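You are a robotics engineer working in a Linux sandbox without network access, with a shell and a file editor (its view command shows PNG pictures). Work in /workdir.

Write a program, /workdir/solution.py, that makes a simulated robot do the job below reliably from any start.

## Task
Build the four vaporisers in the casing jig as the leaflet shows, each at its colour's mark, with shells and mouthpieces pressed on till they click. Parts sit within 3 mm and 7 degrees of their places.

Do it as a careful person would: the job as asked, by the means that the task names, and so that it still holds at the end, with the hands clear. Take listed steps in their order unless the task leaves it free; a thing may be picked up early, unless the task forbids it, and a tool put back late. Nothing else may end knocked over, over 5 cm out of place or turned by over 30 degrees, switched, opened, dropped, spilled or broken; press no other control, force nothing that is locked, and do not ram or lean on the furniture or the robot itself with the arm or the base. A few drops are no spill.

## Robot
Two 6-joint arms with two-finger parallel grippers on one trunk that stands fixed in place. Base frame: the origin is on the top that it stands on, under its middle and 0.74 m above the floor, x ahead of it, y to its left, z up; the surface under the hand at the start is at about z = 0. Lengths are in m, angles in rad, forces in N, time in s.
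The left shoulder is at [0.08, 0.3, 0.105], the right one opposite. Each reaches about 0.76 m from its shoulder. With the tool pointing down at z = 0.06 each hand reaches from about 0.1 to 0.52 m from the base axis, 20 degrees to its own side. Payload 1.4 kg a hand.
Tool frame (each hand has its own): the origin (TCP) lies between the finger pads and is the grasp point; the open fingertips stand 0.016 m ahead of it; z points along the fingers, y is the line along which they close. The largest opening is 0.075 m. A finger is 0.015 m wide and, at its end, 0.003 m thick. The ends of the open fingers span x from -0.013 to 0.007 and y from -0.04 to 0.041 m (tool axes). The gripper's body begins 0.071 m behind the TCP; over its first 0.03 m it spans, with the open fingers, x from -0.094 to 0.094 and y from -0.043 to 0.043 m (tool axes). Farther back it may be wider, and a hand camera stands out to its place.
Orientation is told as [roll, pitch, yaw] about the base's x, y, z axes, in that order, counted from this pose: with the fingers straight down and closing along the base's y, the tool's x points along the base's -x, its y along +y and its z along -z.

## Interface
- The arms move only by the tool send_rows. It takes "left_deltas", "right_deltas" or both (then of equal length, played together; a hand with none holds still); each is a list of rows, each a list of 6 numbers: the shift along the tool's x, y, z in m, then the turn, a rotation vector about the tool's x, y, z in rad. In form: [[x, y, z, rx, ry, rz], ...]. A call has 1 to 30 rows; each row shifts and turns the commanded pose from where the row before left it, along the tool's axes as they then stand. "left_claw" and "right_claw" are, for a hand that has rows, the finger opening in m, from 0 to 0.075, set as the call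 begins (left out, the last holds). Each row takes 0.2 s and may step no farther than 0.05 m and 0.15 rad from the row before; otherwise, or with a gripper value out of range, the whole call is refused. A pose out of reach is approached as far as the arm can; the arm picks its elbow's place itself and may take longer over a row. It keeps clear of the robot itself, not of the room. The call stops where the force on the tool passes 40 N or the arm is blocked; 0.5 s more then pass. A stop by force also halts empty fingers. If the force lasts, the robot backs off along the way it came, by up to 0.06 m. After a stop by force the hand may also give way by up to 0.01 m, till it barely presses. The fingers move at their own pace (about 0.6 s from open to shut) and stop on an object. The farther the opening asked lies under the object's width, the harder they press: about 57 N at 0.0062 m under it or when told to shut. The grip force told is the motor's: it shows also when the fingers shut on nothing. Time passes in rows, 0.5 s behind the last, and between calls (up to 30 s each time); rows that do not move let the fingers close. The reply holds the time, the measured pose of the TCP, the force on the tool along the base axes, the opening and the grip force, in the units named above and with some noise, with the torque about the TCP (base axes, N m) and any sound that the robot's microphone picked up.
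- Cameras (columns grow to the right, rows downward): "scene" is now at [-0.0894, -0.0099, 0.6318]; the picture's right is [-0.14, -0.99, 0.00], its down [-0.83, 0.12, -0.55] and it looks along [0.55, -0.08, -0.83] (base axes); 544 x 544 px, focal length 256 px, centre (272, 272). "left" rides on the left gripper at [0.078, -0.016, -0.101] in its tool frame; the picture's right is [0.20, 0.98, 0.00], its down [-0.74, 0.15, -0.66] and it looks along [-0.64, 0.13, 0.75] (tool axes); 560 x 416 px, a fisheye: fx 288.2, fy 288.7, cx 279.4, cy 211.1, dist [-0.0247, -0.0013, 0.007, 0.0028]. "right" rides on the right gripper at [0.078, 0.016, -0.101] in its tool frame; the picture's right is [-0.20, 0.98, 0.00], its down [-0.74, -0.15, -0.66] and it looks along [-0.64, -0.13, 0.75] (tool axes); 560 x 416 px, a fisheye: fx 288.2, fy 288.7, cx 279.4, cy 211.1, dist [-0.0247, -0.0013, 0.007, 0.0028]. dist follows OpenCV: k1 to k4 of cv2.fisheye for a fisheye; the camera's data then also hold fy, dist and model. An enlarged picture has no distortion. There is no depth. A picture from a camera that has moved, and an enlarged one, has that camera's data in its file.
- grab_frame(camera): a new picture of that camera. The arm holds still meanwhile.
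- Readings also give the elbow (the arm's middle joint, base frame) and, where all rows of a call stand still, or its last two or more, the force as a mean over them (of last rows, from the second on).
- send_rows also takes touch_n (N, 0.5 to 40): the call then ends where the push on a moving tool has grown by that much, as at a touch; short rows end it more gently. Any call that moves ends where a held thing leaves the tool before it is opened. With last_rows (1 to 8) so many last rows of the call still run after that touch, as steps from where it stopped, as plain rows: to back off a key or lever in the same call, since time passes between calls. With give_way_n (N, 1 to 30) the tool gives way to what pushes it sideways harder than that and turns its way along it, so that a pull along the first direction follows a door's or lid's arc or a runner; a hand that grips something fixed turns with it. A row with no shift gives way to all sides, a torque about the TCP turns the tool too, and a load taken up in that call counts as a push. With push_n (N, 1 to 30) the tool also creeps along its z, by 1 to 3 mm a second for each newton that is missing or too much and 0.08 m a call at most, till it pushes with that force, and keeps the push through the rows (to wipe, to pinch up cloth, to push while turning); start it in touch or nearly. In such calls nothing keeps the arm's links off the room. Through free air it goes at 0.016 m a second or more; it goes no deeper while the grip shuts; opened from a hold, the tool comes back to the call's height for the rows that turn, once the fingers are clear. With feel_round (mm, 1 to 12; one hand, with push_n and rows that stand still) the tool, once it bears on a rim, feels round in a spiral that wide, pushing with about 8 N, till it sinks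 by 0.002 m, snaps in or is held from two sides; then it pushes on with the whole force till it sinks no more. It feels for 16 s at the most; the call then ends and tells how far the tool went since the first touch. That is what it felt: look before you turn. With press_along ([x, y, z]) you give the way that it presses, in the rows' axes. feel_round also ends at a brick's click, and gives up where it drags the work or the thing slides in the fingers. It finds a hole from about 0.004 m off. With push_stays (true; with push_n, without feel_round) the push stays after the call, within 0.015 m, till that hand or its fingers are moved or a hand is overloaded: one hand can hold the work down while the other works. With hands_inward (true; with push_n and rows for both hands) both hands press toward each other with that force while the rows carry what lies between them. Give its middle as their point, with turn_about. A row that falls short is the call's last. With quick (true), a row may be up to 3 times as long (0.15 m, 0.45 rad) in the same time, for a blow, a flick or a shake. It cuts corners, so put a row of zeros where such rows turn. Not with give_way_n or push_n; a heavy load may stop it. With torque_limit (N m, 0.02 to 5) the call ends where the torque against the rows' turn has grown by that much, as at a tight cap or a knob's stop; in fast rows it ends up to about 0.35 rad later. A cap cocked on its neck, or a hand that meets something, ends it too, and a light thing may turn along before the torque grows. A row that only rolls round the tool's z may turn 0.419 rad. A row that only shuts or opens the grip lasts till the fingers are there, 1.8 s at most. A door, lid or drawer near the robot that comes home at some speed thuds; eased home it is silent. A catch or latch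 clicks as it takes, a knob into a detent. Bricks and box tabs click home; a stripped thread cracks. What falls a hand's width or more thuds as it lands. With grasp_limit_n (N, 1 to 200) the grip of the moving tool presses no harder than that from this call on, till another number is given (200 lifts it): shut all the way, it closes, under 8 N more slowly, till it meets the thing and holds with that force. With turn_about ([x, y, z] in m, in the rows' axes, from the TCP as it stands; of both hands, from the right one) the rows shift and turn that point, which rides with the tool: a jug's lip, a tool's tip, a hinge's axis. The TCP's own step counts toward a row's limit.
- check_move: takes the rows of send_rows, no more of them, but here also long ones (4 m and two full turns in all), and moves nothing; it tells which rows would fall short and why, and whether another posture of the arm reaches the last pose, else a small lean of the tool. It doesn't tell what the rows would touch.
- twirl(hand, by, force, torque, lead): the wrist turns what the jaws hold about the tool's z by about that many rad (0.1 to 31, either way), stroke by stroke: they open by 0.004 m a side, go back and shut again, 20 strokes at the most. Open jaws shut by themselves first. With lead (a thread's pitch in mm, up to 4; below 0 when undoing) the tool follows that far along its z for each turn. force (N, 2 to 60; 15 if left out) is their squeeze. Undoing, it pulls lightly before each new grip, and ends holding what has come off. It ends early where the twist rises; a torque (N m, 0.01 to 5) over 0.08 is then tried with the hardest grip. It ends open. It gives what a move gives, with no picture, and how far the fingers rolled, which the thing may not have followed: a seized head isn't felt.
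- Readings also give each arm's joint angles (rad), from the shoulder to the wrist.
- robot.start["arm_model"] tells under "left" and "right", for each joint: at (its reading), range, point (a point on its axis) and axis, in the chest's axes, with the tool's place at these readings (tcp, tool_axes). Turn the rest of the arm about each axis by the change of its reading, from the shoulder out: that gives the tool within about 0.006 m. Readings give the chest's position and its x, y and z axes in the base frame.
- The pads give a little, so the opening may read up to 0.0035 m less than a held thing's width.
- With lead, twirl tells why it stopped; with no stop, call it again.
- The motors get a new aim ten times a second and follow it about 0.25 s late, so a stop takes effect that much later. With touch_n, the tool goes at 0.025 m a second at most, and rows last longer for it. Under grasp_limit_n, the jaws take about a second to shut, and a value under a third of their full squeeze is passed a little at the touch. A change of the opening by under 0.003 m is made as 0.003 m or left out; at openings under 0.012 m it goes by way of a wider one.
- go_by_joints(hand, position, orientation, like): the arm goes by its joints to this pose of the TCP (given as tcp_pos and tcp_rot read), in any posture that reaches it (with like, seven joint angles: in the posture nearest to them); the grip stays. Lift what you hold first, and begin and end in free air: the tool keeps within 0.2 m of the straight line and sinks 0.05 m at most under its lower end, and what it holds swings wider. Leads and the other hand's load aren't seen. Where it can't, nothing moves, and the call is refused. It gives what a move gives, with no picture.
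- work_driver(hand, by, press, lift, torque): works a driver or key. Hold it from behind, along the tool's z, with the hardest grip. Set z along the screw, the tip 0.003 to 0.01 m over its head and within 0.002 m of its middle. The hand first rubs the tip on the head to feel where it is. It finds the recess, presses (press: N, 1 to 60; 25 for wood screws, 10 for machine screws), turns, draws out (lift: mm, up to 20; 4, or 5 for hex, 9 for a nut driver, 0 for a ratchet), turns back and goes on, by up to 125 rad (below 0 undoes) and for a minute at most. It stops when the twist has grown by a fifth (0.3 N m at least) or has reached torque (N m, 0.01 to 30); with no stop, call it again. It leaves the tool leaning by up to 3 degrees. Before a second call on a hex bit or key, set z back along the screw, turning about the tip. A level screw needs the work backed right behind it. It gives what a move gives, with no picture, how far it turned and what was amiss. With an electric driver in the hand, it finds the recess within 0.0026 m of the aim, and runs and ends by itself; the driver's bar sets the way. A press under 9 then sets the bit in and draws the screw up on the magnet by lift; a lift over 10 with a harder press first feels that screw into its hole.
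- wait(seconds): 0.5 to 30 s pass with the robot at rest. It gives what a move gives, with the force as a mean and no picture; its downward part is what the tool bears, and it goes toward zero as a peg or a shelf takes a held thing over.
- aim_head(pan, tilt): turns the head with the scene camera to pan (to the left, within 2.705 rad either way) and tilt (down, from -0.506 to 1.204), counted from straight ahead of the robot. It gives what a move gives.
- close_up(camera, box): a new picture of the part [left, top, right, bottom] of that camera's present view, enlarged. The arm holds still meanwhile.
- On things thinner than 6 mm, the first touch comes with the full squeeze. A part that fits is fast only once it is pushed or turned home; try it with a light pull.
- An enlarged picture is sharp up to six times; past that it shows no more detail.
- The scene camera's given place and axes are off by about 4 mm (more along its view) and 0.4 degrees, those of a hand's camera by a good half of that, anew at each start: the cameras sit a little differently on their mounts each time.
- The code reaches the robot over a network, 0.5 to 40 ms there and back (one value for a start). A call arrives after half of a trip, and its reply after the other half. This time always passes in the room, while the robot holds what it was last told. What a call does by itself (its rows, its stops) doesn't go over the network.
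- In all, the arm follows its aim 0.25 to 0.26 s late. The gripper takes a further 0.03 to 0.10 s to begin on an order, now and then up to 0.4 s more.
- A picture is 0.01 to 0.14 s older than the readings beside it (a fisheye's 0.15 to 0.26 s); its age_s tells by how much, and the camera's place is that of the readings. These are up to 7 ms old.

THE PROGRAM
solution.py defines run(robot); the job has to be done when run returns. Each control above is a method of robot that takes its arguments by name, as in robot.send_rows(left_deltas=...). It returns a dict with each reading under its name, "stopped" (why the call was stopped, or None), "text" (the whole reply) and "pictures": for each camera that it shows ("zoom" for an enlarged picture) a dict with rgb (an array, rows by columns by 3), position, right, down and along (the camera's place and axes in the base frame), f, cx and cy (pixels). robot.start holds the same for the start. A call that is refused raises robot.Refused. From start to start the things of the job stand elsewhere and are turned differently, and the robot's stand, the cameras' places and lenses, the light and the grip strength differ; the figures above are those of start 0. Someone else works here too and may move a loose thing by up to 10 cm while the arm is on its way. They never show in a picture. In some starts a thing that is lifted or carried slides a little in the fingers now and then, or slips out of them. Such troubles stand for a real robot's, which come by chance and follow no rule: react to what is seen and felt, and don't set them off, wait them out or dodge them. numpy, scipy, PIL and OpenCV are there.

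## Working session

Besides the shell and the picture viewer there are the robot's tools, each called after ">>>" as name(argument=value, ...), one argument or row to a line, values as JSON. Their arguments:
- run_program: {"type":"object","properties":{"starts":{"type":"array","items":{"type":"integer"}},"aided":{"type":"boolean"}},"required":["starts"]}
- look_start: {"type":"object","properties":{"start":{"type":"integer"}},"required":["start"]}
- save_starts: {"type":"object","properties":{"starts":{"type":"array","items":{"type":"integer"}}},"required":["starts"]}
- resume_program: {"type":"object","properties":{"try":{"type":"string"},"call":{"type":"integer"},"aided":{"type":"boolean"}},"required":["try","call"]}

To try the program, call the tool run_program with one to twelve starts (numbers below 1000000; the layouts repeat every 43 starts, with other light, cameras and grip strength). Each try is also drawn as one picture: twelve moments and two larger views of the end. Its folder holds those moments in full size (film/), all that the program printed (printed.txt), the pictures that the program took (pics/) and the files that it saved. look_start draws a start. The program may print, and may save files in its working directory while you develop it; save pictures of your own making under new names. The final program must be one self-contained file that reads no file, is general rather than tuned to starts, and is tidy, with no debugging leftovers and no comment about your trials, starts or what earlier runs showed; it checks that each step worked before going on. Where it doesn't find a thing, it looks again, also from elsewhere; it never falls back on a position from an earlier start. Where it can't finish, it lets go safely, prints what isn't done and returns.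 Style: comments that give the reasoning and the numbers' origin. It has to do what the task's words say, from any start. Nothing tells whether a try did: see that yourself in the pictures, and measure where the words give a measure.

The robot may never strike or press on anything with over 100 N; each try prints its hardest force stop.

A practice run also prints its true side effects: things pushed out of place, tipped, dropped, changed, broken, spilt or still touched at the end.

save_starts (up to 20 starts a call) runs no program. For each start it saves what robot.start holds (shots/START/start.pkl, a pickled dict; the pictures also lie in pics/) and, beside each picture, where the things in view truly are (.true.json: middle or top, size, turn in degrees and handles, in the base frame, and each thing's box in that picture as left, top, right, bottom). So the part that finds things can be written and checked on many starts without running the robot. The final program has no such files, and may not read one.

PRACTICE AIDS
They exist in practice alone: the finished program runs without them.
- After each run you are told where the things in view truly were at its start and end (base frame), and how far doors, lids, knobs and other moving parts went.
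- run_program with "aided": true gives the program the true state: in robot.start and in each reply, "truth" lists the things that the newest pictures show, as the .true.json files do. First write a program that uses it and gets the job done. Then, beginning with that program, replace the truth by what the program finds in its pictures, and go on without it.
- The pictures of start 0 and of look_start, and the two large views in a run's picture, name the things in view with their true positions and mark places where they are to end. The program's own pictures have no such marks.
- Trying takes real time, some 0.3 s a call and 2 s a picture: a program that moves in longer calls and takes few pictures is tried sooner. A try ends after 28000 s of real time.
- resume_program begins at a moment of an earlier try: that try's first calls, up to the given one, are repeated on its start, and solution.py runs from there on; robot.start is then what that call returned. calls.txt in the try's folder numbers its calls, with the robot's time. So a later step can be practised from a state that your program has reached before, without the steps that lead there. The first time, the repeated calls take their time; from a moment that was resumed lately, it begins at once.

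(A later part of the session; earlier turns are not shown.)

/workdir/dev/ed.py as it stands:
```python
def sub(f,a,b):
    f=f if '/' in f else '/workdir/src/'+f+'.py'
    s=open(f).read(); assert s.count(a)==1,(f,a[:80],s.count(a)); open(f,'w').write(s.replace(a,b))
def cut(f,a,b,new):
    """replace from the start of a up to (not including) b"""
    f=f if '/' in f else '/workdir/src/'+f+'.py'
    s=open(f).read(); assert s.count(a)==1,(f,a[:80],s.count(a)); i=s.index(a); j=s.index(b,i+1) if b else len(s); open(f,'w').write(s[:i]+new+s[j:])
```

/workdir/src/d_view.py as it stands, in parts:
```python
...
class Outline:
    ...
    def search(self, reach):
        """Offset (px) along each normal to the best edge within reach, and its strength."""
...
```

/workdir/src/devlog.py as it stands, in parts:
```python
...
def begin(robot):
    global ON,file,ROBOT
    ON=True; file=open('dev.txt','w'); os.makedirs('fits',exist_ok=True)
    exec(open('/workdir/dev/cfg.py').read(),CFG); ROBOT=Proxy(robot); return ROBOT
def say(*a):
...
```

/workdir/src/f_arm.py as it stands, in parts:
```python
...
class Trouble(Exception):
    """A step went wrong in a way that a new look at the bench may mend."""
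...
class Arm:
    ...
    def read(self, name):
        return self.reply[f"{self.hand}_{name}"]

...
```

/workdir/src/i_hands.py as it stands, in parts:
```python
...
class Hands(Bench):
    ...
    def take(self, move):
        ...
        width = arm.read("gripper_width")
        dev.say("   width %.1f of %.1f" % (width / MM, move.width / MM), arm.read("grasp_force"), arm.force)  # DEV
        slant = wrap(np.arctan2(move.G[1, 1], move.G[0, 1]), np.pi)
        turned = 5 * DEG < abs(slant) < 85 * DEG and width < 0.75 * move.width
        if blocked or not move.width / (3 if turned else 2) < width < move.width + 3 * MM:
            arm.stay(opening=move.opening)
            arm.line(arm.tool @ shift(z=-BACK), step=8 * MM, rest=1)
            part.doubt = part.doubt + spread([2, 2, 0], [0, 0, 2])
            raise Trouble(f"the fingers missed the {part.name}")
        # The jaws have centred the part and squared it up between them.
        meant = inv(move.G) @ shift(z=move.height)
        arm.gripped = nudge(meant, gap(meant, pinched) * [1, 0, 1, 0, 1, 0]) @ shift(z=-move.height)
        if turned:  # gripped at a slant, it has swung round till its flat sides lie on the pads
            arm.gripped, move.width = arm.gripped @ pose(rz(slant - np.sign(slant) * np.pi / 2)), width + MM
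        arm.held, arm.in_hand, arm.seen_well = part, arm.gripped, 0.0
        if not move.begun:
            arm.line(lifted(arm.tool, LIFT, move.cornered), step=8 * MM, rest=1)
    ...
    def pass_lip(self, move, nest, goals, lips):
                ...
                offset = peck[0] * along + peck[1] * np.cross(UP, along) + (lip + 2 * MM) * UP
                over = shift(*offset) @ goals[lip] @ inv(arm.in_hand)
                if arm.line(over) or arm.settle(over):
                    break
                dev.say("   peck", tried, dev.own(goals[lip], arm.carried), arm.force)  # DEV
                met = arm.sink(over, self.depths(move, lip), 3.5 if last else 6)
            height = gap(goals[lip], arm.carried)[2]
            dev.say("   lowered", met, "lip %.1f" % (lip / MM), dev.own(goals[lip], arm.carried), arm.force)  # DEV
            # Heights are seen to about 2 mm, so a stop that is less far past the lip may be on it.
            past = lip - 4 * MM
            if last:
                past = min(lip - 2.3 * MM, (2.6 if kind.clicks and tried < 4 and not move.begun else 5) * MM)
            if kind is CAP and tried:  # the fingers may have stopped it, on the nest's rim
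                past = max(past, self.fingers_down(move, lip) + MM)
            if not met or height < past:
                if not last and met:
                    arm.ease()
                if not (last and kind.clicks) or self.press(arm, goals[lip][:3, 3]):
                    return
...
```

```bash
cd /workdir && sed -n 175,391p src/f_arm.py
```

```text
        tool = link_frames(nudge(self.read_foot, errors[:6]), Q + self.bend(Q, errors))[-1]
        return tool @ nudge(self.told_mount, errors[16:])

    def as_read(self, Q):
        return Q - self.bend(Q - self.bend(Q, self.errors), self.errors)

    def from_barred(self, Q):
        """How far postures are from the nearest barred one, counted as at the hand."""
        return np.linalg.norm((Q[..., None, :] - self.barred) * REACH, axis=-1).min(-1, initial=1.0)

    def strain(self, Q):
        """0 for an easy posture, 1 or more at the ends of the joints' ranges, inf beyond them.
        With elbow and wrist folded tight, or with the arm right across the front of the pole, there
        is little room to mend a mishap."""
        near = (0.5 * ramp(Q[..., 2] + Q[..., 3], 3.35, 3.8) + ramp(-self.side * Q[..., 0], 1.3, 1.65)
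                + 2 * ramp(-self.from_barred(Q), -0.08, -0.02))
        Q = (Q - self.errors[6:12]) * [-self.side, 1, 1, 1, 1, 1]
        spare = np.minimum(Q - LOWEST, HIGHEST - Q).min(-1)
        return np.where(spare > 0, ramp(-spare, -0.25, 0) ** 2 + near, np.inf)

    # -- Moving ---------------------------------------------------------------

    def rows(self, poses):
        """The argument of a call that takes the command through these poses."""
        steps = [inv(A) @ B for A, B in zip([self.aim, *poses], poses)]
        return {f"{self.hand}_deltas": [[float(x) for x in (*D[:3, 3], *rotvec(D[:3, :3]))] for D in steps]}

    def refuses(self, path, then):
        """Asks the robot whether it would go along a path and then to a few more postures; the first
        that it would not take is barred."""
        Q = np.vstack([path[::-(len(path) // 25 + 1)][::-1], *then])
        text = self.robot.check_move(**self.rows(link_frames(self.read_foot, self.as_read(Q))[-1]))["text"]
        short = re.search(r"short: row (\d+)", text)
        if short:
            dev.say("   ?", text[:200], len(Q))  # DEV
            self.barred = np.vstack([self.barred, Q[int(short[1]) - 1]])
        return bool(short)

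    def send(self, poses, opening=None, retreat=True, **options):
        """Commands the poses one per row; returns why the arm stopped short, or None."""
        if opening is not None:
            self.opening = float(np.clip(opening, 0, WIDE))
            options[f"{self.hand}_claw"] = self.opening
        origin = self.aim
        for first in range(0, len(poses), 30):
            start, chunk = self.aim, poses[first:first + 30]
            self.reply = self.robot.send_rows(**self.rows(chunk), **options)
            self.aim, text = chunk[-1], self.reply["text"]
            self.sounds += [word for word in ("snap", "click", "thud") if word in text]
            dev.reply(self)  # DEV
            short = re.search(r"out of reach.*?row (\d+)", text)
            why = self.reply["stopped"] or (short and "out of reach")
            if why and "row's line" in text:
                way = gap(start, self.aim)
                share = (self.reading - start)[:3, 3] @ way[:3] / (way[:3] @ way[:3] + 1e-12)
                self.aim = nudge(start, way * min(share, 1))
            elif why or "push_n" in options:
                self.aim = self.reading
            if self.held and ("left the tool" in text or self.read("gripper_width") < EMPTY):
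                part, self.held = self.held, None
                part.lose(apply(self.tool @ self.in_hand, part.shape.centre))
                raise Trouble(f"the {part.name} slipped out of the {self.hand} hand")
            if short and retreat:  # that posture is barred, and two rows back there is room to go round it
                row = first + int(short[1]) - 1
                Q = joints_for(self.read_foot, np.array([poses[row], self.reading]))
                Q = Q[np.isnan(Q[0]).any() * 1]
                self.barred = np.vstack([self.barred, Q + self.bend(Q, self.errors)])
                way = [self.aim, *[origin, *poses][max(row - 1, 0):row + 1][::-1]]
                self.send([T for A, B in zip(way, way[1:]) for T in between(A, B, 0.03)], retreat=False)
            if why:
                return why
        return None

    def stay(self, rows=1, opening=None, **options):
        return self.send([self.aim] * rows, opening, **options)

    def follow(self, path, opening=None):
        """Goes through true postures, one per row."""
        lag = gap(self.aim, self.reading)
        if norm(lag[:3]) > 4 * MM or norm(lag[3:]) > 1.5 * DEG:  # more than friction explains
            self.aim = self.reading
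        poses = [self.aim]
        for T in link_frames(self.read_foot, self.as_read(np.array(path)))[-1]:
            poses += between(poses[-1], T, 0.049, 0.148)
        why = self.send(poses[1:] + poses[-1:], opening)
        if not why and norm(self.force) > 12:  # in free air it reads under 5 N
            why, self.barred = "it leans on something", np.vstack([self.barred, self.posture])
            self.send(poses[-2:-5:-1])
        if why:
            raise Trouble(f"the {self.hand} arm stopped on its way: {why}")

    def reading_for(self, T):
        Q = joints_for(self.foot, T)
        if np.isnan(Q).any():
            raise Trouble(f"the {self.hand} arm is too short")
        return link_frames(self.read_foot, self.as_read(Q))[-1]

    def line(self, *stops, start=None, step=12 * MM, opening=None, rest=0, **options):
        """Goes straight from stop to stop. The command keeps its present lead over the tool, which
        counts as being at `start` if that is given: so it does not pull at what guides it."""
        poses, start = [self.aim], self.reading if start is None else self.reading_for(start)
        for T in stops:
            poses += between(poses[-1], nudge(self.aim, gap(start, self.reading_for(T))), step)
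        return self.send(poses[1:] + poses[-1:] * rest, opening, **options)

    def bear(self, point, newtons):
        """Presses down harder on a point by so much, without pushing it sideways.

        Each joint is a spring, so its command has to lead by its torque over its stiffness.
        """
        Q = joints_for(self.read_foot, self.reading)
        torques = -newtons * levers(link_frames(self.foot, self.posture), point)[:, 2]
        lead = gap(self.reading, link_frames(self.read_foot, Q + torques / self.STIFFNESS)[-1])
        poses = between(self.aim, nudge(self.aim, lead), 2 * MM)
        return self.send(poses + poses[-1:])

    def ease(self):
        """Takes the push off: the command goes back to the lead that it had in free air."""
        return self.send(between(self.aim, nudge(self.reading, self.free_lead), 4 * MM))

    def sink(self, T, depths, limit=3.5):
        """From pose T, goes down to each depth in turn till it meets something; True if it has.

        The arm gives by about 4 N for each mm, so short steps keep the touch gentle. The robot's
        own stop at a touch is fooled by the joints' friction, and shifts the hand sideways.
        """
        for above, depth in zip([0, *depths], depths):
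            guard = dict(touch_n=12) if depth - above > 4 * MM else {}
            why = self.line(shift(z=-depth) @ T, start=shift(z=-above) @ T, step=5 * MM if guard else 1.3 * MM, **guard)
            dev.say("      sink %.1f" % (depth / MM), dev.six(gap(T, self.tool)), self.force)  # DEV
            if why or self.force[2] > limit:
                return True
        return False

    def settle(self, T, near=0.5 * MM):
        """Friction leaves each move off by about 0.5 mm, at random: tries again till it is near.
        Returns why the arm stopped short, or None."""
        for _ in range(3):
            off = gap(self.tool, T) * [1, 1, 0.6, 1, 1, 1]
            if (norm(off[:3]) < near and norm(off[3:]) < 0.7 * DEG) or norm(self.force) > 9:
                break
            if why := self.line(T):
                return why
        self.free_lead = gap(self.reading, self.aim)
        return None

    # -- Looking --------------------------------------------------------------

    def look(self, points=None, margin=0.0):
        """A picture that holds the points with a margin, enlarged if they allow it."""
        C, side = self.camera(), np.inf
        if points is not None:
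            P = apply(inv(C), points)
            uv = self.lens.project(P)
            side = max(np.ptp(uv, axis=0).max() + 2 * margin * self.lens.f[0] / norm(P.mean(0)), 100)
        if side > self.lens.size.min():
            picture = self.robot.grab_frame(camera=self.hand)["pictures"][self.hand]
        else:
            low = np.clip((uv.min(0) + uv.max(0) - side) / 2, 0, self.lens.size - side)
            box = [float(x) for x in (*low, *(low + side))]
            picture = self.robot.close_up(camera=self.hand, box=box)["pictures"]["zoom"]
        self.gains = white_balance(picture["rgb"], self.gains)
        return View(picture, self.gains, C)

    def screens(self):
        """The fingers and what they hold, as things that hide others from the camera."""
        things = [Thing("fingers", fingers_shape(round(self.read("gripper_width"), 4)), self.tool)]
        return things + ([Thing("load", self.load, self.carried)] if self.held else [])

    def slopes(self, seen):
        """How a pose in the camera's frame, seen(errors), changes with each of the errors."""
        now = seen(self.errors)
        return np.stack([gap(now, seen(self.errors + 1e-5 * e)) for e in np.eye(len(self.errors))], 1) / 1e-5

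    def learn(self, slopes, prior, guess, fit):
        """A Kalman step on the errors, from a fit that began at guess +- prior."""
        lever = self.doubt @ slopes.T
        self.errors = self.errors + lever @ np.linalg.solve(prior, gap(guess, fit.T))
        self.doubt = self.doubt - lever @ np.linalg.solve(np.eye(6) + fit.info @ prior, fit.info) @ lever.T
        self.doubt = (self.doubt + self.doubt.T) / 2
        self.doubt[:16, :16] += 5e-4 * self.DOUBT[:16, :16]  # never grow too sure of a rough model

    def learn_mount(self):
        """Finds the camera's place on the hand from the fingers' outline; True if that worked."""
        fingers = self.screens()[0]
        view = self.look(apply(fingers.T, np.vstack([p.corners for p in fingers.shape.pieces[1::3]])), 22 * MM)
        slopes = self.slopes(lambda errors: inv(nudge(self.told_mount, errors[16:])))
        guess, prior = inv(self.mount), slopes @ self.doubt @ slopes.T + spread(0.2, 0.1)
        slack = 1.5 * MM + 3 * np.sqrt(prior[0, 0])
        fit = Fit(view, fingers.shape, guess, prior, slack=slack)
        dev.fit(view, fit, "fingers")  # DEV
        if fit.support > 0.6:
            self.learn(slopes, prior, guess, fit)
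        return fit.support > 0.6

    def find(self, view, shape, T, doubt, others, trust=0.65):
        """Fits a thing that is believed at T +- doubt, and learns from it if the fit is good.

        The result's `world` is where this arm has to go to meet the thing, its own errors
        included, and `doubt` the covariance of that.
        """
        Q = joints_for(self.read_foot, self.reading)
        slopes = self.slopes(lambda errors: inv(self.camera(errors, Q)) @ T)
        back = inv(self.camera())
        R = turn6(back[:3, :3])
        guess, prior = back @ T, slopes @ self.doubt @ slopes.T + self.REST + R @ doubt @ R.T
        slack = 1.5 * MM + 2.5 * np.sqrt(prior[0, 0] + prior[1, 1])
        others = [(o.shape, back @ o.T) for o in list(others) + self.screens()]
        fit = best_fit(view, shape, guess, prior, others, slack)
        off = gap(guess, fit.T)
        fit.surprise = float(np.sqrt(off @ np.linalg.solve(prior, off)))
        if fit.support > trust and fit.count > 40 and fit.surprise < 5:
            self.learn(slopes, prior, guess, fit)
        view.C = self.camera()
        fit.world = view.C @ fit.T
        fit.doubt = R.T @ np.linalg.inv(fit.info + np.linalg.inv(prior)) @ R
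        return fit
```

```bash
cd /workdir && python3 - <<'E'
import glob,re
out=[]
for f in sorted(glob.glob('runs/02[3-9]_*/dev.txt')+glob.glob('runs/030_*/dev.txt')):
    L=open(f).read().split('\n')
    for i,l in enumerate(L):
        if 'lowered' in l and 'lip 63.5' in l:
            j=i-1; fs=[]
            while 'sink' in L[j]:
                fs.append(float(L[j].split('[')[-1].strip(' ]').split()[-1])); j-=1
            m=re.search(r'\(([^)]*)\)mm',l)[1].split()
            out.append((max(fs,default=0),f[5:16],l.split()[3],m,fs[::-1]))
for o in sorted(out)[::-1][:14]: print(o)
print(len(out))
E
awk '$1>=505 && $1<=530' runs/030_start22/dev.txt | cut -c1-150 | head -n 30
```

```text
(8.9, '030_start22', 'True', ['1.7', '3.3', '58.7'], [2.0, 0.4, 2.5, 5.9, 8.9])
(7.5, '030_start25', 'True', ['0.4', '-6.3', '58.5'], [0.9, 1.1, 2.8, 5.2, 7.5])
(5.9, '029_start17', 'False', ['0.3', '1.5', '58.5'], [1.1, 0.3, 0.1, 5.9, -0.8])
(5.2, '030_start20', 'False', ['-0.9', '0.6', '57.3'], [0.1, -0.3, 0.7, 5.2, 0.5])
(5.0, '029_start59', 'False', ['-1.4', '-0.8', '56.1'], [0.1, 2.2, 1.8, 5.0, -0.1])
(5.0, '029_start51', 'False', ['-0.5', '0.3', '59.0'], [-0.6, 0.1, 0.4, 3.0, 5.0])
(4.3, '030_start23', 'False', ['-0.1', '0.2', '57.2'], [0.2, 0.3, 1.4, 4.3, 0.1])
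(4.2, '029_start51', 'False', ['-2.2', '-0.9', '58.2'], [0.1, 1.2, -0.1, 4.2, 1.3])
(3.7, '030_start26', 'False', ['-0.1', '0.8', '56.5'], [0.7, 0.6, 3.7, -0.5, 0.7])
(2.9, '030_start21', 'False', ['-1.3', '0.0', '56.7'], [0.5, -0.1, 2.0, 2.9, 0.9])
(2.5, '030_start23', 'False', ['-1.1', '-0.4', '56.5'], [-2.0, 0.0, 1.9, 2.5, 0.2])
(2.3, '029_start59', 'False', ['0.0', '-0.8', '56.7'], [-0.5, -0.3, 2.3, 1.6, -0.2])
(2.1, '030_start27', 'False', ['-0.4', '-0.4', '55.2'], [-0.5, 0.9, 2.1, 0.2, 0.4])
(2.0, '030_start21', 'False', ['0.9', '-1.4', '56.1'], [-0.4, 1.3, 1.9, 2.0, -0.9])
56
 506  861    jig (-0.5 0.1 -0.4)mm (0.1 -0.0 -0.1)deg sd (0.1 0.2 0.4)mm (0.1 0.2 0.0)deg
 506  861    in hand (0.2 0.3 2.6)mm (-0.1 -1.9 -0.4)deg step (-0.1 0.8 3.0)mm (-0.9 -2.1 -0.4)deg sharp 0.80
 506  861    base (0.5 0.0 -0.0)mm (0.3 -0.4 -0.4)deg
 506  861    base (-0.0 -0.1 0.0)mm (0.1 0.0 0.0)deg
 506  861    #72 aim sup 1.00 n 383 sup 0.96 n 244 sup 0.85 n 65 sup 0.91 n 119
 509  865    peck 0 (0.4 0.3 65.6)mm (-0.1 -0.0 -0.1)deg [-0.1  0.6  0.3]
 510  866       sink 3.0 (-1.1 0.7 -3.0)mm (0.2 0.1 0.1)deg [ 1.9 -1.8  2. ]
 511  867       sink 4.5 (-0.4 0.4 -4.5)mm (0.1 0.0 0.3)deg [-0.8  0.1  0.4]
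 512  868       sink 6.0 (-0.0 -0.5 -5.0)mm (0.0 -0.1 0.3)deg [0.  0.3 2.5]
 513  869       sink 8.0 (1.3 -0.7 -5.9)mm (-0.2 -0.5 0.3)deg [ 0.8 -0.1  5.9]
 514  870       sink 9.5 (2.4 -1.3 -6.8)mm (-0.4 -0.7 0.3)deg [ 0.9 -1.1  8.9]
 514  870    lowered True lip 63.5 (1.7 3.3 58.7)mm (0.7 -0.4 0.3)deg [ 0.9 -1.1  8.9]
 517  877    jig (0.5 0.1 0.0)mm (-0.0 0.0 0.1)deg sd (0.1 0.2 0.3)mm (0.1 0.2 0.0)deg
 517  878    in hand (0.4 0.3 2.4)mm (-0.2 -1.9 -0.4)deg step (0.2 0.0 -0.2)mm (-0.1 0.0 -0.0)deg sharp 0.78
 517  878    #73 aim sup 0.99 n 322 sup 0.97 n 246
 521  882    peck 0 (0.6 -0.2 9.8)mm (-0.0 -0.1 -0.0)deg [ 1.2 -0.5  0. ]
 522  883       sink 3.0 (-0.4 -0.2 -1.6)mm (-0.1 0.0 -0.0)deg [ 0.2 -0.7 -0.2]
 523  884       sink 4.5 (0.1 0.3 -3.6)mm (-0.1 0.0 0.0)deg [-0.5 -1.7  0.4]
 524  886       sink 6.0 (0.3 -0.1 -5.2)mm (-0.1 0.0 0.0)deg [-0.2 -0.8  1.2]
 524  887       sink 8.0 (-0.5 -0.3 -6.9)mm (-0.1 0.0 -0.0)deg [1.5 0.1 1.6]
 526  888       sink 10.0 (0.1 0.1 -8.6)mm (-0.1 0.0 0.0)deg [ 0.7 -0.9  0.1]
 526  889       sink 12.0 (0.0 -0.2 -9.7)mm (-0.1 0.0 0.0)deg [0.2 0.5 3. ]
 527  890       sink 13.9 (-0.1 -0.2 -10.1)mm (-0.1 0.0 0.0)deg [ 0.8 -0.9  8.1]
 527  890    lowered True lip 7.4 (0.3 -0.1 -0.7)mm (-0.0 -0.1 0.0)deg [ 0.8 -0.9  8.1]
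 528  892       press (-0.6 -0.7 -1.4)mm (0.0 0.0 0.0)deg [-0.2  0.2 10.9] []
 530  893    ! heard: snap
 530  893       press (-0.4 0.1 -2.5)mm (0.0 0.0 0.0)deg [-0.2  0.2 13.5] ['snap']
```

```bash
cd /workdir && for x in "21 405 450" "22 405 450" "26 170 215" "21 615 640"; do set -- $x; echo "== $1"; awk -v a=$2 -v b=$3 '$1>=a && $1<=b' runs/030_start$1/dev.txt | cut -c1-190 | grep -vE "   jig \(|sink|rack|leaflet|lid |jig sup" | head -n 26; done
```

```text
== 21
 406  712    #62 built sup 0.99 n 337 sup 0.67 n 220
 406  712    built (-0.0 0.8 0.2)mm (0.1 -0.3 0.4)deg mark 0.25 []
 406  712    CK 298 built core
 406  720 MOVE core left cost 4.2 width 32 height 57 lean 60 via tilt 0 at [160.  10.]
 414  732    facing 0.29 0.09
 414  732    #63 core sup 0.87 n 296
 414  732    sharp 0.74 surprise 0.6 (-1.2 0.2 -0.5)mm (-1.5 -0.0 -0.3)deg
 415  734    ! left hand out of reach, approached as far as the arm can: row 1 (row 1: the arm would meet the robot's body; short by 0.005 m and 0.017 rad)
 415  735    width 45.6 of 31.6 0.1 [-0.3  1.5 -0.7]
 418  738 TROUBLE the fingers missed the core
 423  754    #64 scene; missing []
 423  754    CK 317 stock
 423  760 MOVE core right cost 4.8 width 32 height 57 lean 126 via tilt 86 at [170.  20.]
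 434  774    facing -0.32 -0.54
 434  775    #65 core sup 0.86 n 258
 434  775    sharp 0.72 surprise 0.5 (0.5 -0.0 0.5)mm (-0.1 0.1 0.1)deg
 437  779    closing (-0.0 -0.4 0.2)mm (-0.1 -0.2 -0.3)deg [ 0.   0.3 -0.7]
 439  781    width 30.4 of 31.6 52.2 [ 0.    0.21 -0.14]
 440  785    in hand (-0.6 0.7 -0.5)mm (1.0 0.4 -0.0)deg step (-0.6 0.7 -0.5)mm (1.0 0.4 -0.0)deg sharp 0.63
 440  785    #66 held sup 0.84 n 241
 440  786    carry 14 rows, top 124
 444  793    in hand (-0.9 0.6 -0.6)mm (0.7 0.7 0.1)deg step (-0.3 -0.1 -0.1)mm (-0.3 0.3 0.2)deg sharp 0.71
 444  793    #67 held sup 0.86 n 242
 444  793    CK 329 over place core
== 22
 407  684    lowered True lip 14.4 (0.9 0.3 -0.1)mm (0.2 0.2 -0.4)deg [0.5 0.9 5. ]
 410  690    #60 built sup 0.99 n 345 sup 0.73 n 236
 410  690    built (-0.1 -0.7 0.5)mm (0.1 -0.2 -0.4)deg mark 0.23 []
 410  691    CK 309 built core
 410  692 MOVE core right cost 0.9 width 18 height 57 lean 6 final
 416  699    facing 0.34 0.02
 416  699    #61 core sup 0.86 n 264
 416  699    sharp 0.74 surprise 0.7 (0.9 -1.2 0.0)mm (0.0 -0.2 -0.6)deg
 418  700    ! right hand out of reach, approached as far as the arm can: row 4 (row 4: the arm would meet the robot's body; short by 0.006 m and 0.0 rad)
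 419  701    width 32.6 of 18.4 0.0 [ 0.6 -0.7  0. ]
 421  704 TROUBLE the fingers missed the core
 426  717    #62 scene; missing []
 426  717    CK 328 stock
 426  722 MOVE core left cost 1.0 width 18 height 57 lean 18 final
 434  733    facing 0.31 -0.15
 434  733    #63 core sup 0.82 n 258
 434  733    sharp 0.72 surprise 0.9 (-0.5 1.5 0.1)mm (0.2 0.2 0.0)deg
 438  739    closing (1.2 0.1 0.1)mm (-0.1 0.3 -0.0)deg [ 0.4  2.  -0.9]
 439  740    width 17.8 of 18.4 56.3 [-0.33 -0.38  1.1 ]
 441  744    in hand (-0.6 -0.9 0.3)mm (0.8 -0.1 0.2)deg step (-0.6 -0.9 0.3)mm (0.8 -0.1 0.2)deg sharp 0.64
 441  744    #64 held sup 0.83 n 239
 441  745    carry 7 rows, top 119
 443  750    CK 340 hover core
 443  752    in hand (-0.6 -0.4 0.3)mm (0.2 0.0 -0.6)deg step (0.0 0.4 -0.0)mm (-0.6 0.1 -0.8)deg sharp 0.54
 443  752    base (0.5 -0.1 0.2)mm (0.0 0.0 0.1)deg
 443  753    #65 aim sup 0.99 n 255 sup 0.81 n 242 sup 0.85 n 115
== 26
 173  331    #28 red end cap sup 0.96 n 221
 173  331    sharp 0.79 surprise 1.6 (-0.5 0.1 -1.1)mm (-0.2 -0.6 -0.2)deg
 176  333    closing (0.1 0.5 -0.1)mm (-0.2 0.1 0.2)deg [1.7 0.2 2. ]
 177  334    width 36.5 of 38.0 59.7 [0.39 0.02 0.04]
 179  337    in hand (-2.1 0.1 -0.5)mm (-0.3 -1.6 0.1)deg step (-2.1 0.1 -0.5)mm (-0.3 -1.6 0.1)deg sharp 0.75
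 179  337    #29 held sup 0.91 n 188
 179  338    carry 10 rows, top 107
 182  341    CK 117 hover red end cap
 182  344    still 0.78 0.61 34 moved 0.80 0.60 38 (-0.3 1.0 2.4)mm (-7.3 -1.2 -0.6)deg
 182  344    in hand (-1.7 0.1 -0.6)mm (-0.1 0.4 0.2)deg step (0.4 0.0 -0.1)mm (0.2 2.0 0.0)deg sharp 0.61
 182  344    #30 aim sup 0.96 n 352 sup 0.78 n 187
 184  348    still 0.78 0.50 24 moved 0.78 0.52 30 (-0.1 0.7 1.7)mm (-9.2 -1.3 -1.1)deg
 184  348    in hand (-2.0 0.0 -0.5)mm (0.0 -0.3 0.4)deg step (0.1 -0.0 -0.0)mm (0.3 1.3 0.2)deg sharp 0.50
 184  348    #31 aim sup 0.96 n 321 sup 0.78 n 186
 187  352    peck 0 (-0.3 0.4 7.9)mm (-0.1 0.1 -0.1)deg [ 0.5 -1.5  0.3]
 192  358    lowered True lip 5.9 (-0.3 -0.4 0.2)mm (-0.3 0.2 -0.3)deg [0.4 2.  6.8]
 195  363    #32 built sup 0.96 n 361 sup 0.88 n 194
 195  363    built (0.0 0.6 -0.3)mm (0.1 -0.3 -0.3)deg mark 0.00 []
 195  363    CK 133 built red end cap
 195  371 MOVE purple end cap left cost 2.6 width 24 height 8 lean 30 via tilt 0 at [100.  85.]
 195  402 TROUBLE no free way for the left arm
== 21
 627 1144    band 0.00 0.88
 627 1144    #85 purple shell sup 0.72 n 65
 627 1144    sharp 0.69 surprise 1.4 (0.8 -2.3 -2.2)mm (-1.5 -0.7 0.8)deg
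 627 1147    #86 scene; missing ['purple shell']
 627 1149    #87 scene; missing ['purple shell']
 632 1153    closing (0.1 0.3 0.3)mm (-0.2 -0.1 0.3)deg [-1.6  0.5  4.3]
 634 1154    width 36.9 of 38.0 52.3 [-1.1  -0.07  3.96]
 635 1159    still 0.48 0.43 25 moved 0.54 0.46 26 (-0.7 1.2 2.6)mm (-4.2 -0.6 -0.4)deg
 635 1159    in hand (0.4 0.2 -0.6)mm (-0.1 -0.1 0.1)deg step (0.4 0.2 -0.6)mm (-0.1 -0.1 0.1)deg sharp 0.43
 635 1159    #88 held sup 0.48 n 111
 635 1159 TROUBLE the purple shell does not sit in the fingers as it should
 635 1161 REPLAN purple shell left cost 4.9 width 38 height 60 lean 84 via tilt 90 at [478. 282.]
 635 1164    carry 21 rows, top 86
```

```bash
cd /workdir && python3 - <<'E'
import sys; sys.path.insert(0,'/workdir/dev')
from ed import *
sub('i_hands','''            # Heights are seen to about 2 mm, so a stop that is less far past the lip may be on it.
            past = lip - 4 * MM
''','''            # Heights are seen to about 2 mm, so a stop that is less far past the lip may be on it. A shell
            # slides freely over the core, but also drags it over if it stays on: at first any stop is a catch.
            past = lip - (4 if tried > 3 else 9) * MM
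''')
sub('i_hands','raise Trouble(f"the fingers missed the {part.name}")','raise Trouble(f"the fingers did not get hold of the {part.name}")')
E
for s in 20 21 22 23 24 25 26 27; do e=$(stat -c %Y runs/030_start$s/dev.txt); r=$(tail -n 1 runs/030_start$s/dev.txt | awk '{print $2}'); echo $s $(date -d @$((e-r)) +%T) $(date -d @$e +%T); done; grep -n "lips" src/c_parts.py | head; cat src/h_bench.py
```

```text
20 23:41:24 00:22:51
21 23:41:24 00:31:02
22 23:41:24 00:22:25
23 23:41:58 00:08:51
24 23:41:23 00:22:06
25 23:41:56 00:36:05
26 23:41:54 00:26:53
27 23:41:56 00:30:08
120:    rise: how far over that it clears what it goes onto; lips: the heights at which it can catch on an edge.
127:    def __init__(self, name, build, level, rise, lips, rests, downs, lean=31, lever=30, drop=0, squeeze=200, clicks=False):
128:        self.name, self.level, self.rise, self.lips = name, level * MM, rise * MM, np.array(lips) * MM
from g_plan import *  # DEV


# ---------------------------------------------------------------------------
# The bench: what stands where, as the cameras last saw it.
# ---------------------------------------------------------------------------
NARROW = 14 * MM  # fingers this close hide little from their camera
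HIGH = 95 * MM  # over a core that was not seen, even one that stands on the jig


class Nest:
    """A place in the jig, and the parts built in it so far."""

    def __init__(self, jig, k, colour):
        self.T, self.colour, self.parts = jig.T @ shift((k - 1.5) * PITCH * MM, 0, PLATE * MM), colour, []
        self.doubtful, self.troubles = False, 0

    @property
    def kind(self):
        """What goes in next; None when it is complete."""
        return STEPS[len(self.parts)] if len(self.parts) < len(STEPS) else None

    def takes(self, part):
        return part.kind is self.kind and part.paint in (self.colour, WHITE)

    def seats(self, kind):
        """The ways round that a part may sit, over the cap as that lies."""
        T = self.under(self.parts[0].T if self.parts else self.T, self.T) @ shift(z=kind.level)
        return [T, T @ HALF_TURN][:1 + kind.symmetric]

    def under(self, T, like):
        """The upright pose on the plate under pose T, the same way round as pose `like`."""
        M = inv(self.T) @ T
        yaw = wrap(np.arctan2(M[1, 0], M[0, 0]), np.pi) + np.pi * (like[:3, 0] @ self.T[:3, 0] < 0)
        return self.T @ pose(rz(yaw), (*M[:2, 3], 0))

    def begun(self, part):
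        """The seat of a part that is already on its way there, and needs only a push."""
        for seat in self.seats(part.kind) if part.kind.clicks else ():
            height = np.clip(part.T[2, 3] - seat[2, 3], 0, part.kind.lips[0] - 2 * MM)
            if within(shift(z=height) @ seat, part.T, (0, 0, 0), 4 * MM, 7):
                return seat
        return None


class Bench:
    def __init__(self, robot):
        self.robot, self.rng = robot, np.random.default_rng(0)
        self.arms = [Arm(robot, hand) for hand in ("left", "right")]
        self.parts, self.nests = new_parts(), []
        self.jig, self.leaflet, self.furniture = None, None, []
        self.base = [Thing("pole", POLE_FOOT, shift(5 * MM))] + [
            Thing("plate", ARM_PLATE, shift(*arm.read_foot[:2, 3])) for arm in self.arms]
        self.out = None  # the arm that is not parked
        self.misread = []  # what the scene camera took for a part, and a hand's camera did not

    def things(self, without=None):
        """All that stands on the bench."""
        held = [arm.held for arm in self.arms]
        return [t for t in self.base + self.furniture + self.parts
                if t.T is not None and t is not without and t not in held]

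    def near(self, point, without=None):
        return [t for t in self.things(without) if t.name != "wall" and norm(t.middle - point) < t.shape.radius + 0.12]

    def loose(self):
        """The parts that are not built in, and whose places are known."""
        built = [part for nest in self.nests for part in nest.parts]
        return [part for part in self.parts if part.T is not None and part not in built]

    def missing(self):
        return [part for part in self.parts if part.T is None]

    def distrust(self, part, reading):
        """From now on, only a hand's camera is believed about a part at that place."""
        self.misread.append(Thing(part.name, part.shape, reading.T))
        part.lose(reading.middle)

    def space(self, arm, floor=0.0):
        return Space(arm, self.arms[arm is self.arms[0]], self.things(), floor)

    # -- Getting about ----------------------------------------------------------

    def travel(self, arm, Q, opening=None, floor=0.0, then=()):
        """Takes an arm to a posture through free air, after parking the other. It sets out only if
        the robot would go on from there to the postures `then`, too."""
        if self.out not in (None, arm):
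            self.park()
        self.out = arm
        load = (arm.load, arm.in_hand) if arm.held else None
        width = arm.read("gripper_width") if opening is None else max(opening, arm.opening)
        space = self.space(arm, floor)
        try:
            for _ in range(6):
                path = space.route(arm.posture, Q, width, load, self.rng)
                if not arm.refuses(path, then):
                    break
                if arm.from_barred(np.array([Q, *then])).min() < 5 * MM:
                    raise Barred(f"the {arm.hand} arm would meet the robot itself")
        except Trouble:
            if space.room(arm.posture, width, load) < 5 * MM:  # hemmed in: straight up is the way out
                arm.line(shift(z=40 * MM) @ arm.tool @ shift(z=-15 * MM), step=8 * MM, rest=1)
            raise
        if load:  # DEV
            dev.say("   carry", len(path), "rows, top %.0f" % (link_frames(arm.foot, path)[-1][:, 2, 3].max() / MM))  # DEV
        arm.follow(path, opening)

    def go(self, arm, *stops, opening=None):
        """Travels to the first of the poses that the tool has to reach."""
        Q = joints_for(arm.foot, np.array(stops))
        if np.isnan(Q).any():
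            raise Trouble(f"the {arm.hand} arm is too short")
        self.travel(arm, Q[0], opening, then=Q[1:])

    def park(self):
        if self.out:
            self.travel(self.out, PARKED)
            self.out = None

    def unfold(self):
        """From the start, both hands go straight up and back; nothing has been seen yet."""
        for arm in self.arms:
            if self.jig is None and norm((arm.posture - PARKED) * REACH) > 0.05:
                arm.learn_mount()
                Q = np.linspace(arm.posture, PARKED, 40)
                arm.follow(self.space(arm).timed(Q, np.full(len(Q), FAR)), 40 * MM)

    # -- The scene camera -------------------------------------------------------

    def overview(self, pan=0.0, tilt=1.05):
        """One sharp picture of the bench, put together from enlarged tiles; None without a jig in it."""
        self.robot.aim_head(pan=pan, tilt=tilt)
        frame = self.robot.grab_frame(camera="scene")["pictures"]["scene"]
        gains = white_balance(frame["rgb"][200:350, 200:350])
        coarse = View(frame, gains)
        jig = self.jig.T if self.jig else find_jig(coarse)
        if jig is None:
            return None
        corners = [(x, jig[1, 3] + y, 0) for x in (-0.05, 0.62) for y in (-0.5, 0.42)]
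        uv = np.clip(coarse.pixels(np.array(corners)), 0, coarse.size - 1)
        low, high = uv.min(0) - (0, 12), uv.max(0)
        f = 1000  # gives about 1.3 px per mm at the bench
        zoom, tile = f / frame["f"], coarse.size[0] * frame["f"] / f
        centre = (np.array([frame["cx"], frame["cy"]]) - low) * zoom
        size = tuple(int(n) for n in (high - low) * zoom)
        image, tiles = np.zeros((size[1], size[0], 3), np.uint8), [frame]
        counts = np.ceil((high - low) / (0.98 * tile)).astype(int)
        for u, v in itertools.product(*(np.linspace(a, max(a, b - tile), n) for a, b, n in zip(low, high, counts))):
            u, v = np.clip((u, v), 0, coarse.size - tile)
            box = [float(x) for x in (u, v, u + tile, v + tile)]
            tiles.append(self.robot.close_up(camera="scene", box=box)["pictures"]["zoom"])
        for picture in tiles:
            k = f / picture["f"]
            M = np.c_[k * np.eye(2), centre - 0.5 - k * (np.array([picture["cx"], picture["cy"]]) - 0.5)]
            cv2.warpAffine(picture["rgb"], M, size, image, cv2.INTER_LINEAR, cv2.BORDER_TRANSPARENT)
        view = View(dict(frame, rgb=image, f=f, cx=centre[0], cy=centre[1]), gains)
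        # The jig lies level on the bench, which tells how the camera truly sits.
        prior = spread([6, 6, 12], 0.4, view.C[:3, :3]) + spread(0, [0, 0, 3])
        fit = locate(view, JIG, jig, prior, [part for part in self.parts if part.T is not None], 8 * MM)
        dev.say("jig support", fit.support)  # DEV
        if fit.support < 0.4:
            return None
        if self.jig is None:
            P, ray = fit.world[:3, 3], fit.world[:3, 3] - view.C[:3, 3]
            self.jig = Thing("jig", JIG, pose(rz(np.arctan2(fit.world[1, 0], fit.world[0, 0])), P - ray * P[2] / ray[2]))
            self.nests = [Nest(self.jig, k, colour) for k, colour in enumerate(COLOURS)]
        view.C = self.jig.T @ inv(fit.T)
        return view

    def furnish(self, view):
        """Rack, leaflet and the next station's lid are sought about where the station's plan has them,
        counted from the jig; the walls belong to the bench that the jig is screwed to."""
        self.furniture = [self.jig]
        for name, shape, (x, y), play in (("rack", RACK, (0, 0.114), 15), ("leaflet", LEAFLET, (0, 0.222), 15),
                                          ("lid", LID, (-0.42, 0.045), 8)):
            prior = spread([play, play, 0.5], [0.1, 0.1, 3])
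            fit = max((locate(view, shape, self.jig.T @ shift(x + aside * play * MM, y), prior, slack=2 * play * MM)
                       for aside in (0, -4, 4)), key=lambda f: f.evidence)
            dev.say(name, fit.support, dev.six(gap(self.jig.T @ shift(x, y), fit.world)))  # DEV
            self.furniture.append(Thing(name, shape, fit.world))
        self.leaflet = self.furniture[2]
        for size, place in (((100, 1400), (0.572, 0)), ((2000, 100), (0, 0.462)), ((420, 420), (-0.7, 0.18))):
            height = 900 if 100 in size else 150
            self.furniture.append(Thing("wall", Shape([block(MIXED, 0, height, *size)], spacing=1), self.jig.T @ shift(*place)))

    def zone(self, P, margin=0.0):
        """Whether a part of this job can be at P: between lid and wall, and not behind the leaflet."""
        x, y, _ = apply(inv(self.jig.T), P)
        along, behind, _ = apply(inv(self.leaflet.T), P)
        return (-0.37 + margin < x < 0.52 - margin and y < 0.4 - margin and P[0] > -0.08 + margin
                and (behind < 3 * MM - margin or abs(along) > LEAFLET.high[0] + margin))

    def robot_screens(self):
        """The robot as it hides the bench from a camera."""
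        screens = [self.base[0]]
        for arm in self.arms:
            screens.append(Thing("foot", ARM_FOOT, shift(*arm.read_foot[:2, 3])))
            screens.append(Thing("upper arm", UPPER_ARM, link_frames(arm.foot, arm.posture)[1]))
        return screens

    def gone(self, view, screens, part):
        """Whether a view shows that a part is not where it was thought."""
        others = self.near(part.middle, part) + screens
        corners = apply(part.T, part.shape.corners)
        if in_sight(view, view.C, corners[corners[:, 2] > part.middle[2]], others).mean() < 0.7:
            return False
        fit = locate(view, part.shape, part.T, spread(2.5, 2), others, 6 * MM, fine=False)
        if fit.support < 0.6:  # DEV
            dev.say("   doubt", part.name, "%.2f" % fit.support, fit.count, dev.six(gap(part.T, fit.world)))  # DEV
        return fit.support < 0.45 or not within(part.T, fit.world, part.shape.centre, 7 * MM, 12)

    def search(self, view, screens, distance, parts, askew=False):
        """Seeks missing parts in a view. Returns the places of the paint that is still unexplained."""
        search = Search(view, self.furniture[:3] + self.base[1:], screens, self.zone, distance, askew)
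        for part in search.run(parts, [part for part in self.parts if part.T is not None]):
            part.clicked = False
            dev.say("found", part.name, (part.middle * 1e3).round(), "tilt", round(np.arccos(part.T[2, 2]) / DEG), "askew" * askew)  # DEV
        gain = search.gains()
        paints = {paint for part in parts if part.T is None for paint in (part.paint, BLUE)[:1 + (part.kind is CORE)]}
        return [P for paint in paints for _, _, P in search.patches(gain, paint)]

    def survey(self):
        """Checks the whole bench with the scene camera. Returns the view and what hides things in it."""
        self.park()
        views = (self.overview(*aim) for aim in ((0, 1.05), (-0.3, 0.95), (0.3, 0.95)))
        view = next((view for view in views if view is not None), None)
        if view is None:
            raise Trouble("the jig is not to be seen")
        self.furnish(view)
        screens = self.robot_screens()
        for part in [part for part in self.loose() if self.gone(view, screens, part)]:
            part.lose()
        for nest in self.nests:  # while the top part is in its place, so are those under it
            top = [part for part in nest.parts if part.kind is not SEAL][-1:]
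            nest.doubtful |= any(self.gone(view, screens, part) for part in top)
        return view, screens

    # -- The hand cameras -------------------------------------------------------

    def calibrate(self, arm):
        """Shows the arm the jig from the postures that teach it most."""
        space = self.space(arm, HIGH)
        choices = np.vstack([space.vantages(self.jig.T[:3, 3], (0.22, far), self.rng)[:40] for far in (0.29, 0.4)])
        good, mounted = 0, 0

        def worth(Q):
            read = arm.as_read(Q)
            slopes = arm.slopes(lambda errors: inv(arm.camera(errors, read)) @ self.jig.T)
            far = norm(arm.camera(None, read)[:3, 3] - self.jig.T[:3, 3]) / 0.25
            return (np.linalg.slogdet(slopes @ arm.doubt @ slopes.T + arm.REST * far ** 2)[1] - 12 * np.log(far)
                    - 2 * norm((Q - arm.posture) * REACH))

        for _ in range(min(10, len(choices))):
            best = np.argmax([worth(Q) for Q in choices])
            self.travel(arm, choices[best], NARROW if mounted else 40 * MM, HIGH)
            choices = np.delete(choices, best, 0)
            if mounted < 2:
                mounted += arm.learn_mount()
            view = arm.look(apply(self.jig.T, JIG.corners) if good else None, 20 * MM)
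            before = arm.camera()  # DEV
            fit = arm.find(view, JIG, self.jig.T, np.zeros((6, 6)), self.things(self.jig), trust=0.55)
            dev.fit(view, fit, "calibrate")  # DEV
            dev.say("   surprise %.1f" % fit.surprise, dev.six(gap(before, arm.camera())), "left", dev.six(gap(self.jig.T, fit.world)))  # DEV
            good += fit.support > 0.55 and fit.surprise < 5
            if good == 5:
                break
        dev.say(arm.hand, dev.six(arm.errors[:6]), arm.errors[6:16] / DEG, dev.six(arm.errors[16:]))  # DEV
        if good < 3:
            raise Trouble(f"the {arm.hand} hand's camera does not find the jig")
        arm.calibrated = True

    def shows(self, lens, C, points, things, margin=4):
        """At which points of the bench a camera would notice a missing part. A core's white pad,
        45 mm higher, is hard to make out against the leaflet."""
        seen = in_sight(lens, C, points, things, margin)
        if any(part.kind is CORE for part in self.missing()):
            seen &= np.isinf(LEAFLET.hit(inv(C) @ self.leaflet.T, unit(apply(inv(C), points + 45 * MM * UP)))[0])
        return seen

    def go_and_see(self, point, distances, points, weights, things, floor=0.0):
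        """Takes a hand's camera to where it sees most of the weighted points past the things.
        Returns that arm, or None if neither has a view of the point."""
        options = []
        for arm in self.arms:
            for Q in self.space(arm, floor).vantages(point, distances, self.rng)[:16]:
                tool = link_frames(arm.foot, Q)[-1]
                seen = self.shows(arm.lens, tool @ arm.mount, points, things + [Thing("fingers", fingers_shape(NARROW), tool)])
                options.append((weights[seen].sum() * (1 if arm is self.out else 0.9), arm, Q))
        if not options:
            return None
        _, arm, Q = max(options, key=lambda option: option[0])
        self.travel(arm, Q, NARROW, floor)
        return arm

    def scout(self, view, screens, hints, looks):
        """Seeks the missing parts with the hands' cameras: where there are hints of them, such as
        unexplained paint, where they were last seen, and where the scene camera's view could not see."""
        cells = np.array([(x, y, 10 * MM) for x in np.arange(-0.06, 0.62, 0.02) for y in np.arange(-0.85, 0.85, 0.02)
                          if self.zone((x, y, 0)) and np.hypot(x - 0.06, abs(y) - 0.3) < 0.7])
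        cells[room_among(self.furniture[:2], np.c_[cells, np.zeros(len(cells))]) < 20 * MM, 2] = 25 * MM
        free = room_among(self.things() + screens, np.c_[cells, np.zeros(len(cells))]) > 0
        blur = np.exp(-0.5 * (cdist(cells, cells) / 0.04) ** 2)

        def around(P, radius):
            return 0.0 if P is None else np.exp(-0.5 * (np.linalg.norm((cells - P)[:, :2], axis=1) / radius) ** 2)

        # Things are seldom put down level with the arms' feet or behind them.
        hidden = np.where(self.shows(view, view.C, cells, self.things() + screens), 0.05, 1.0)
        hidden *= 0.15 + ramp(cells[:, 0], -0.02, 0.08)
        for _ in range(looks):
            missing = self.missing()
            if not missing:
                return
            hinted = sum(8 * around(P, 0.02) for P in hints)
            weights = free * sum(part.unseen * (hidden * (1 + 5 * around(part.last_seen, 0.12))
                                                + 3 * around(part.last_seen, 0.04) + hinted) for part in missing)
            point = cells[(blur @ weights).argmax()]
            close, fade = around(point, 0.11) > 0.6, 1 - 0.6 * around(point, 0.04)
            for part in missing:
                part.unseen = part.unseen * fade
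            arm = self.go_and_see(point, (0.21, 0.3), cells[close], weights[close],
                                  self.things() + self.robot_screens()[1::2], HIGH)
            if arm is None:
                continue
            view, screens = arm.look(cells[close], 15 * MM), self.robot_screens() + arm.screens()
            for part in self.loose():
                if norm(part.middle - point) < 0.11 and self.gone(view, screens, part):
                    part.lose()
            for askew in (False, True):
                patches = self.search(view, screens, norm(point - view.C[:3, 3]), self.missing(), askew)
            hints = hints + [P for P in patches if all(norm(P - Q) > 0.03 for Q in hints)]
            seen = close & self.shows(view, view.C, cells, self.things() + screens, 30)
            for part in missing:
                part.unseen = part.unseen * np.where(seen, 0.15, 1)
            dev.scene(view, self.parts, screens)  # DEV
```

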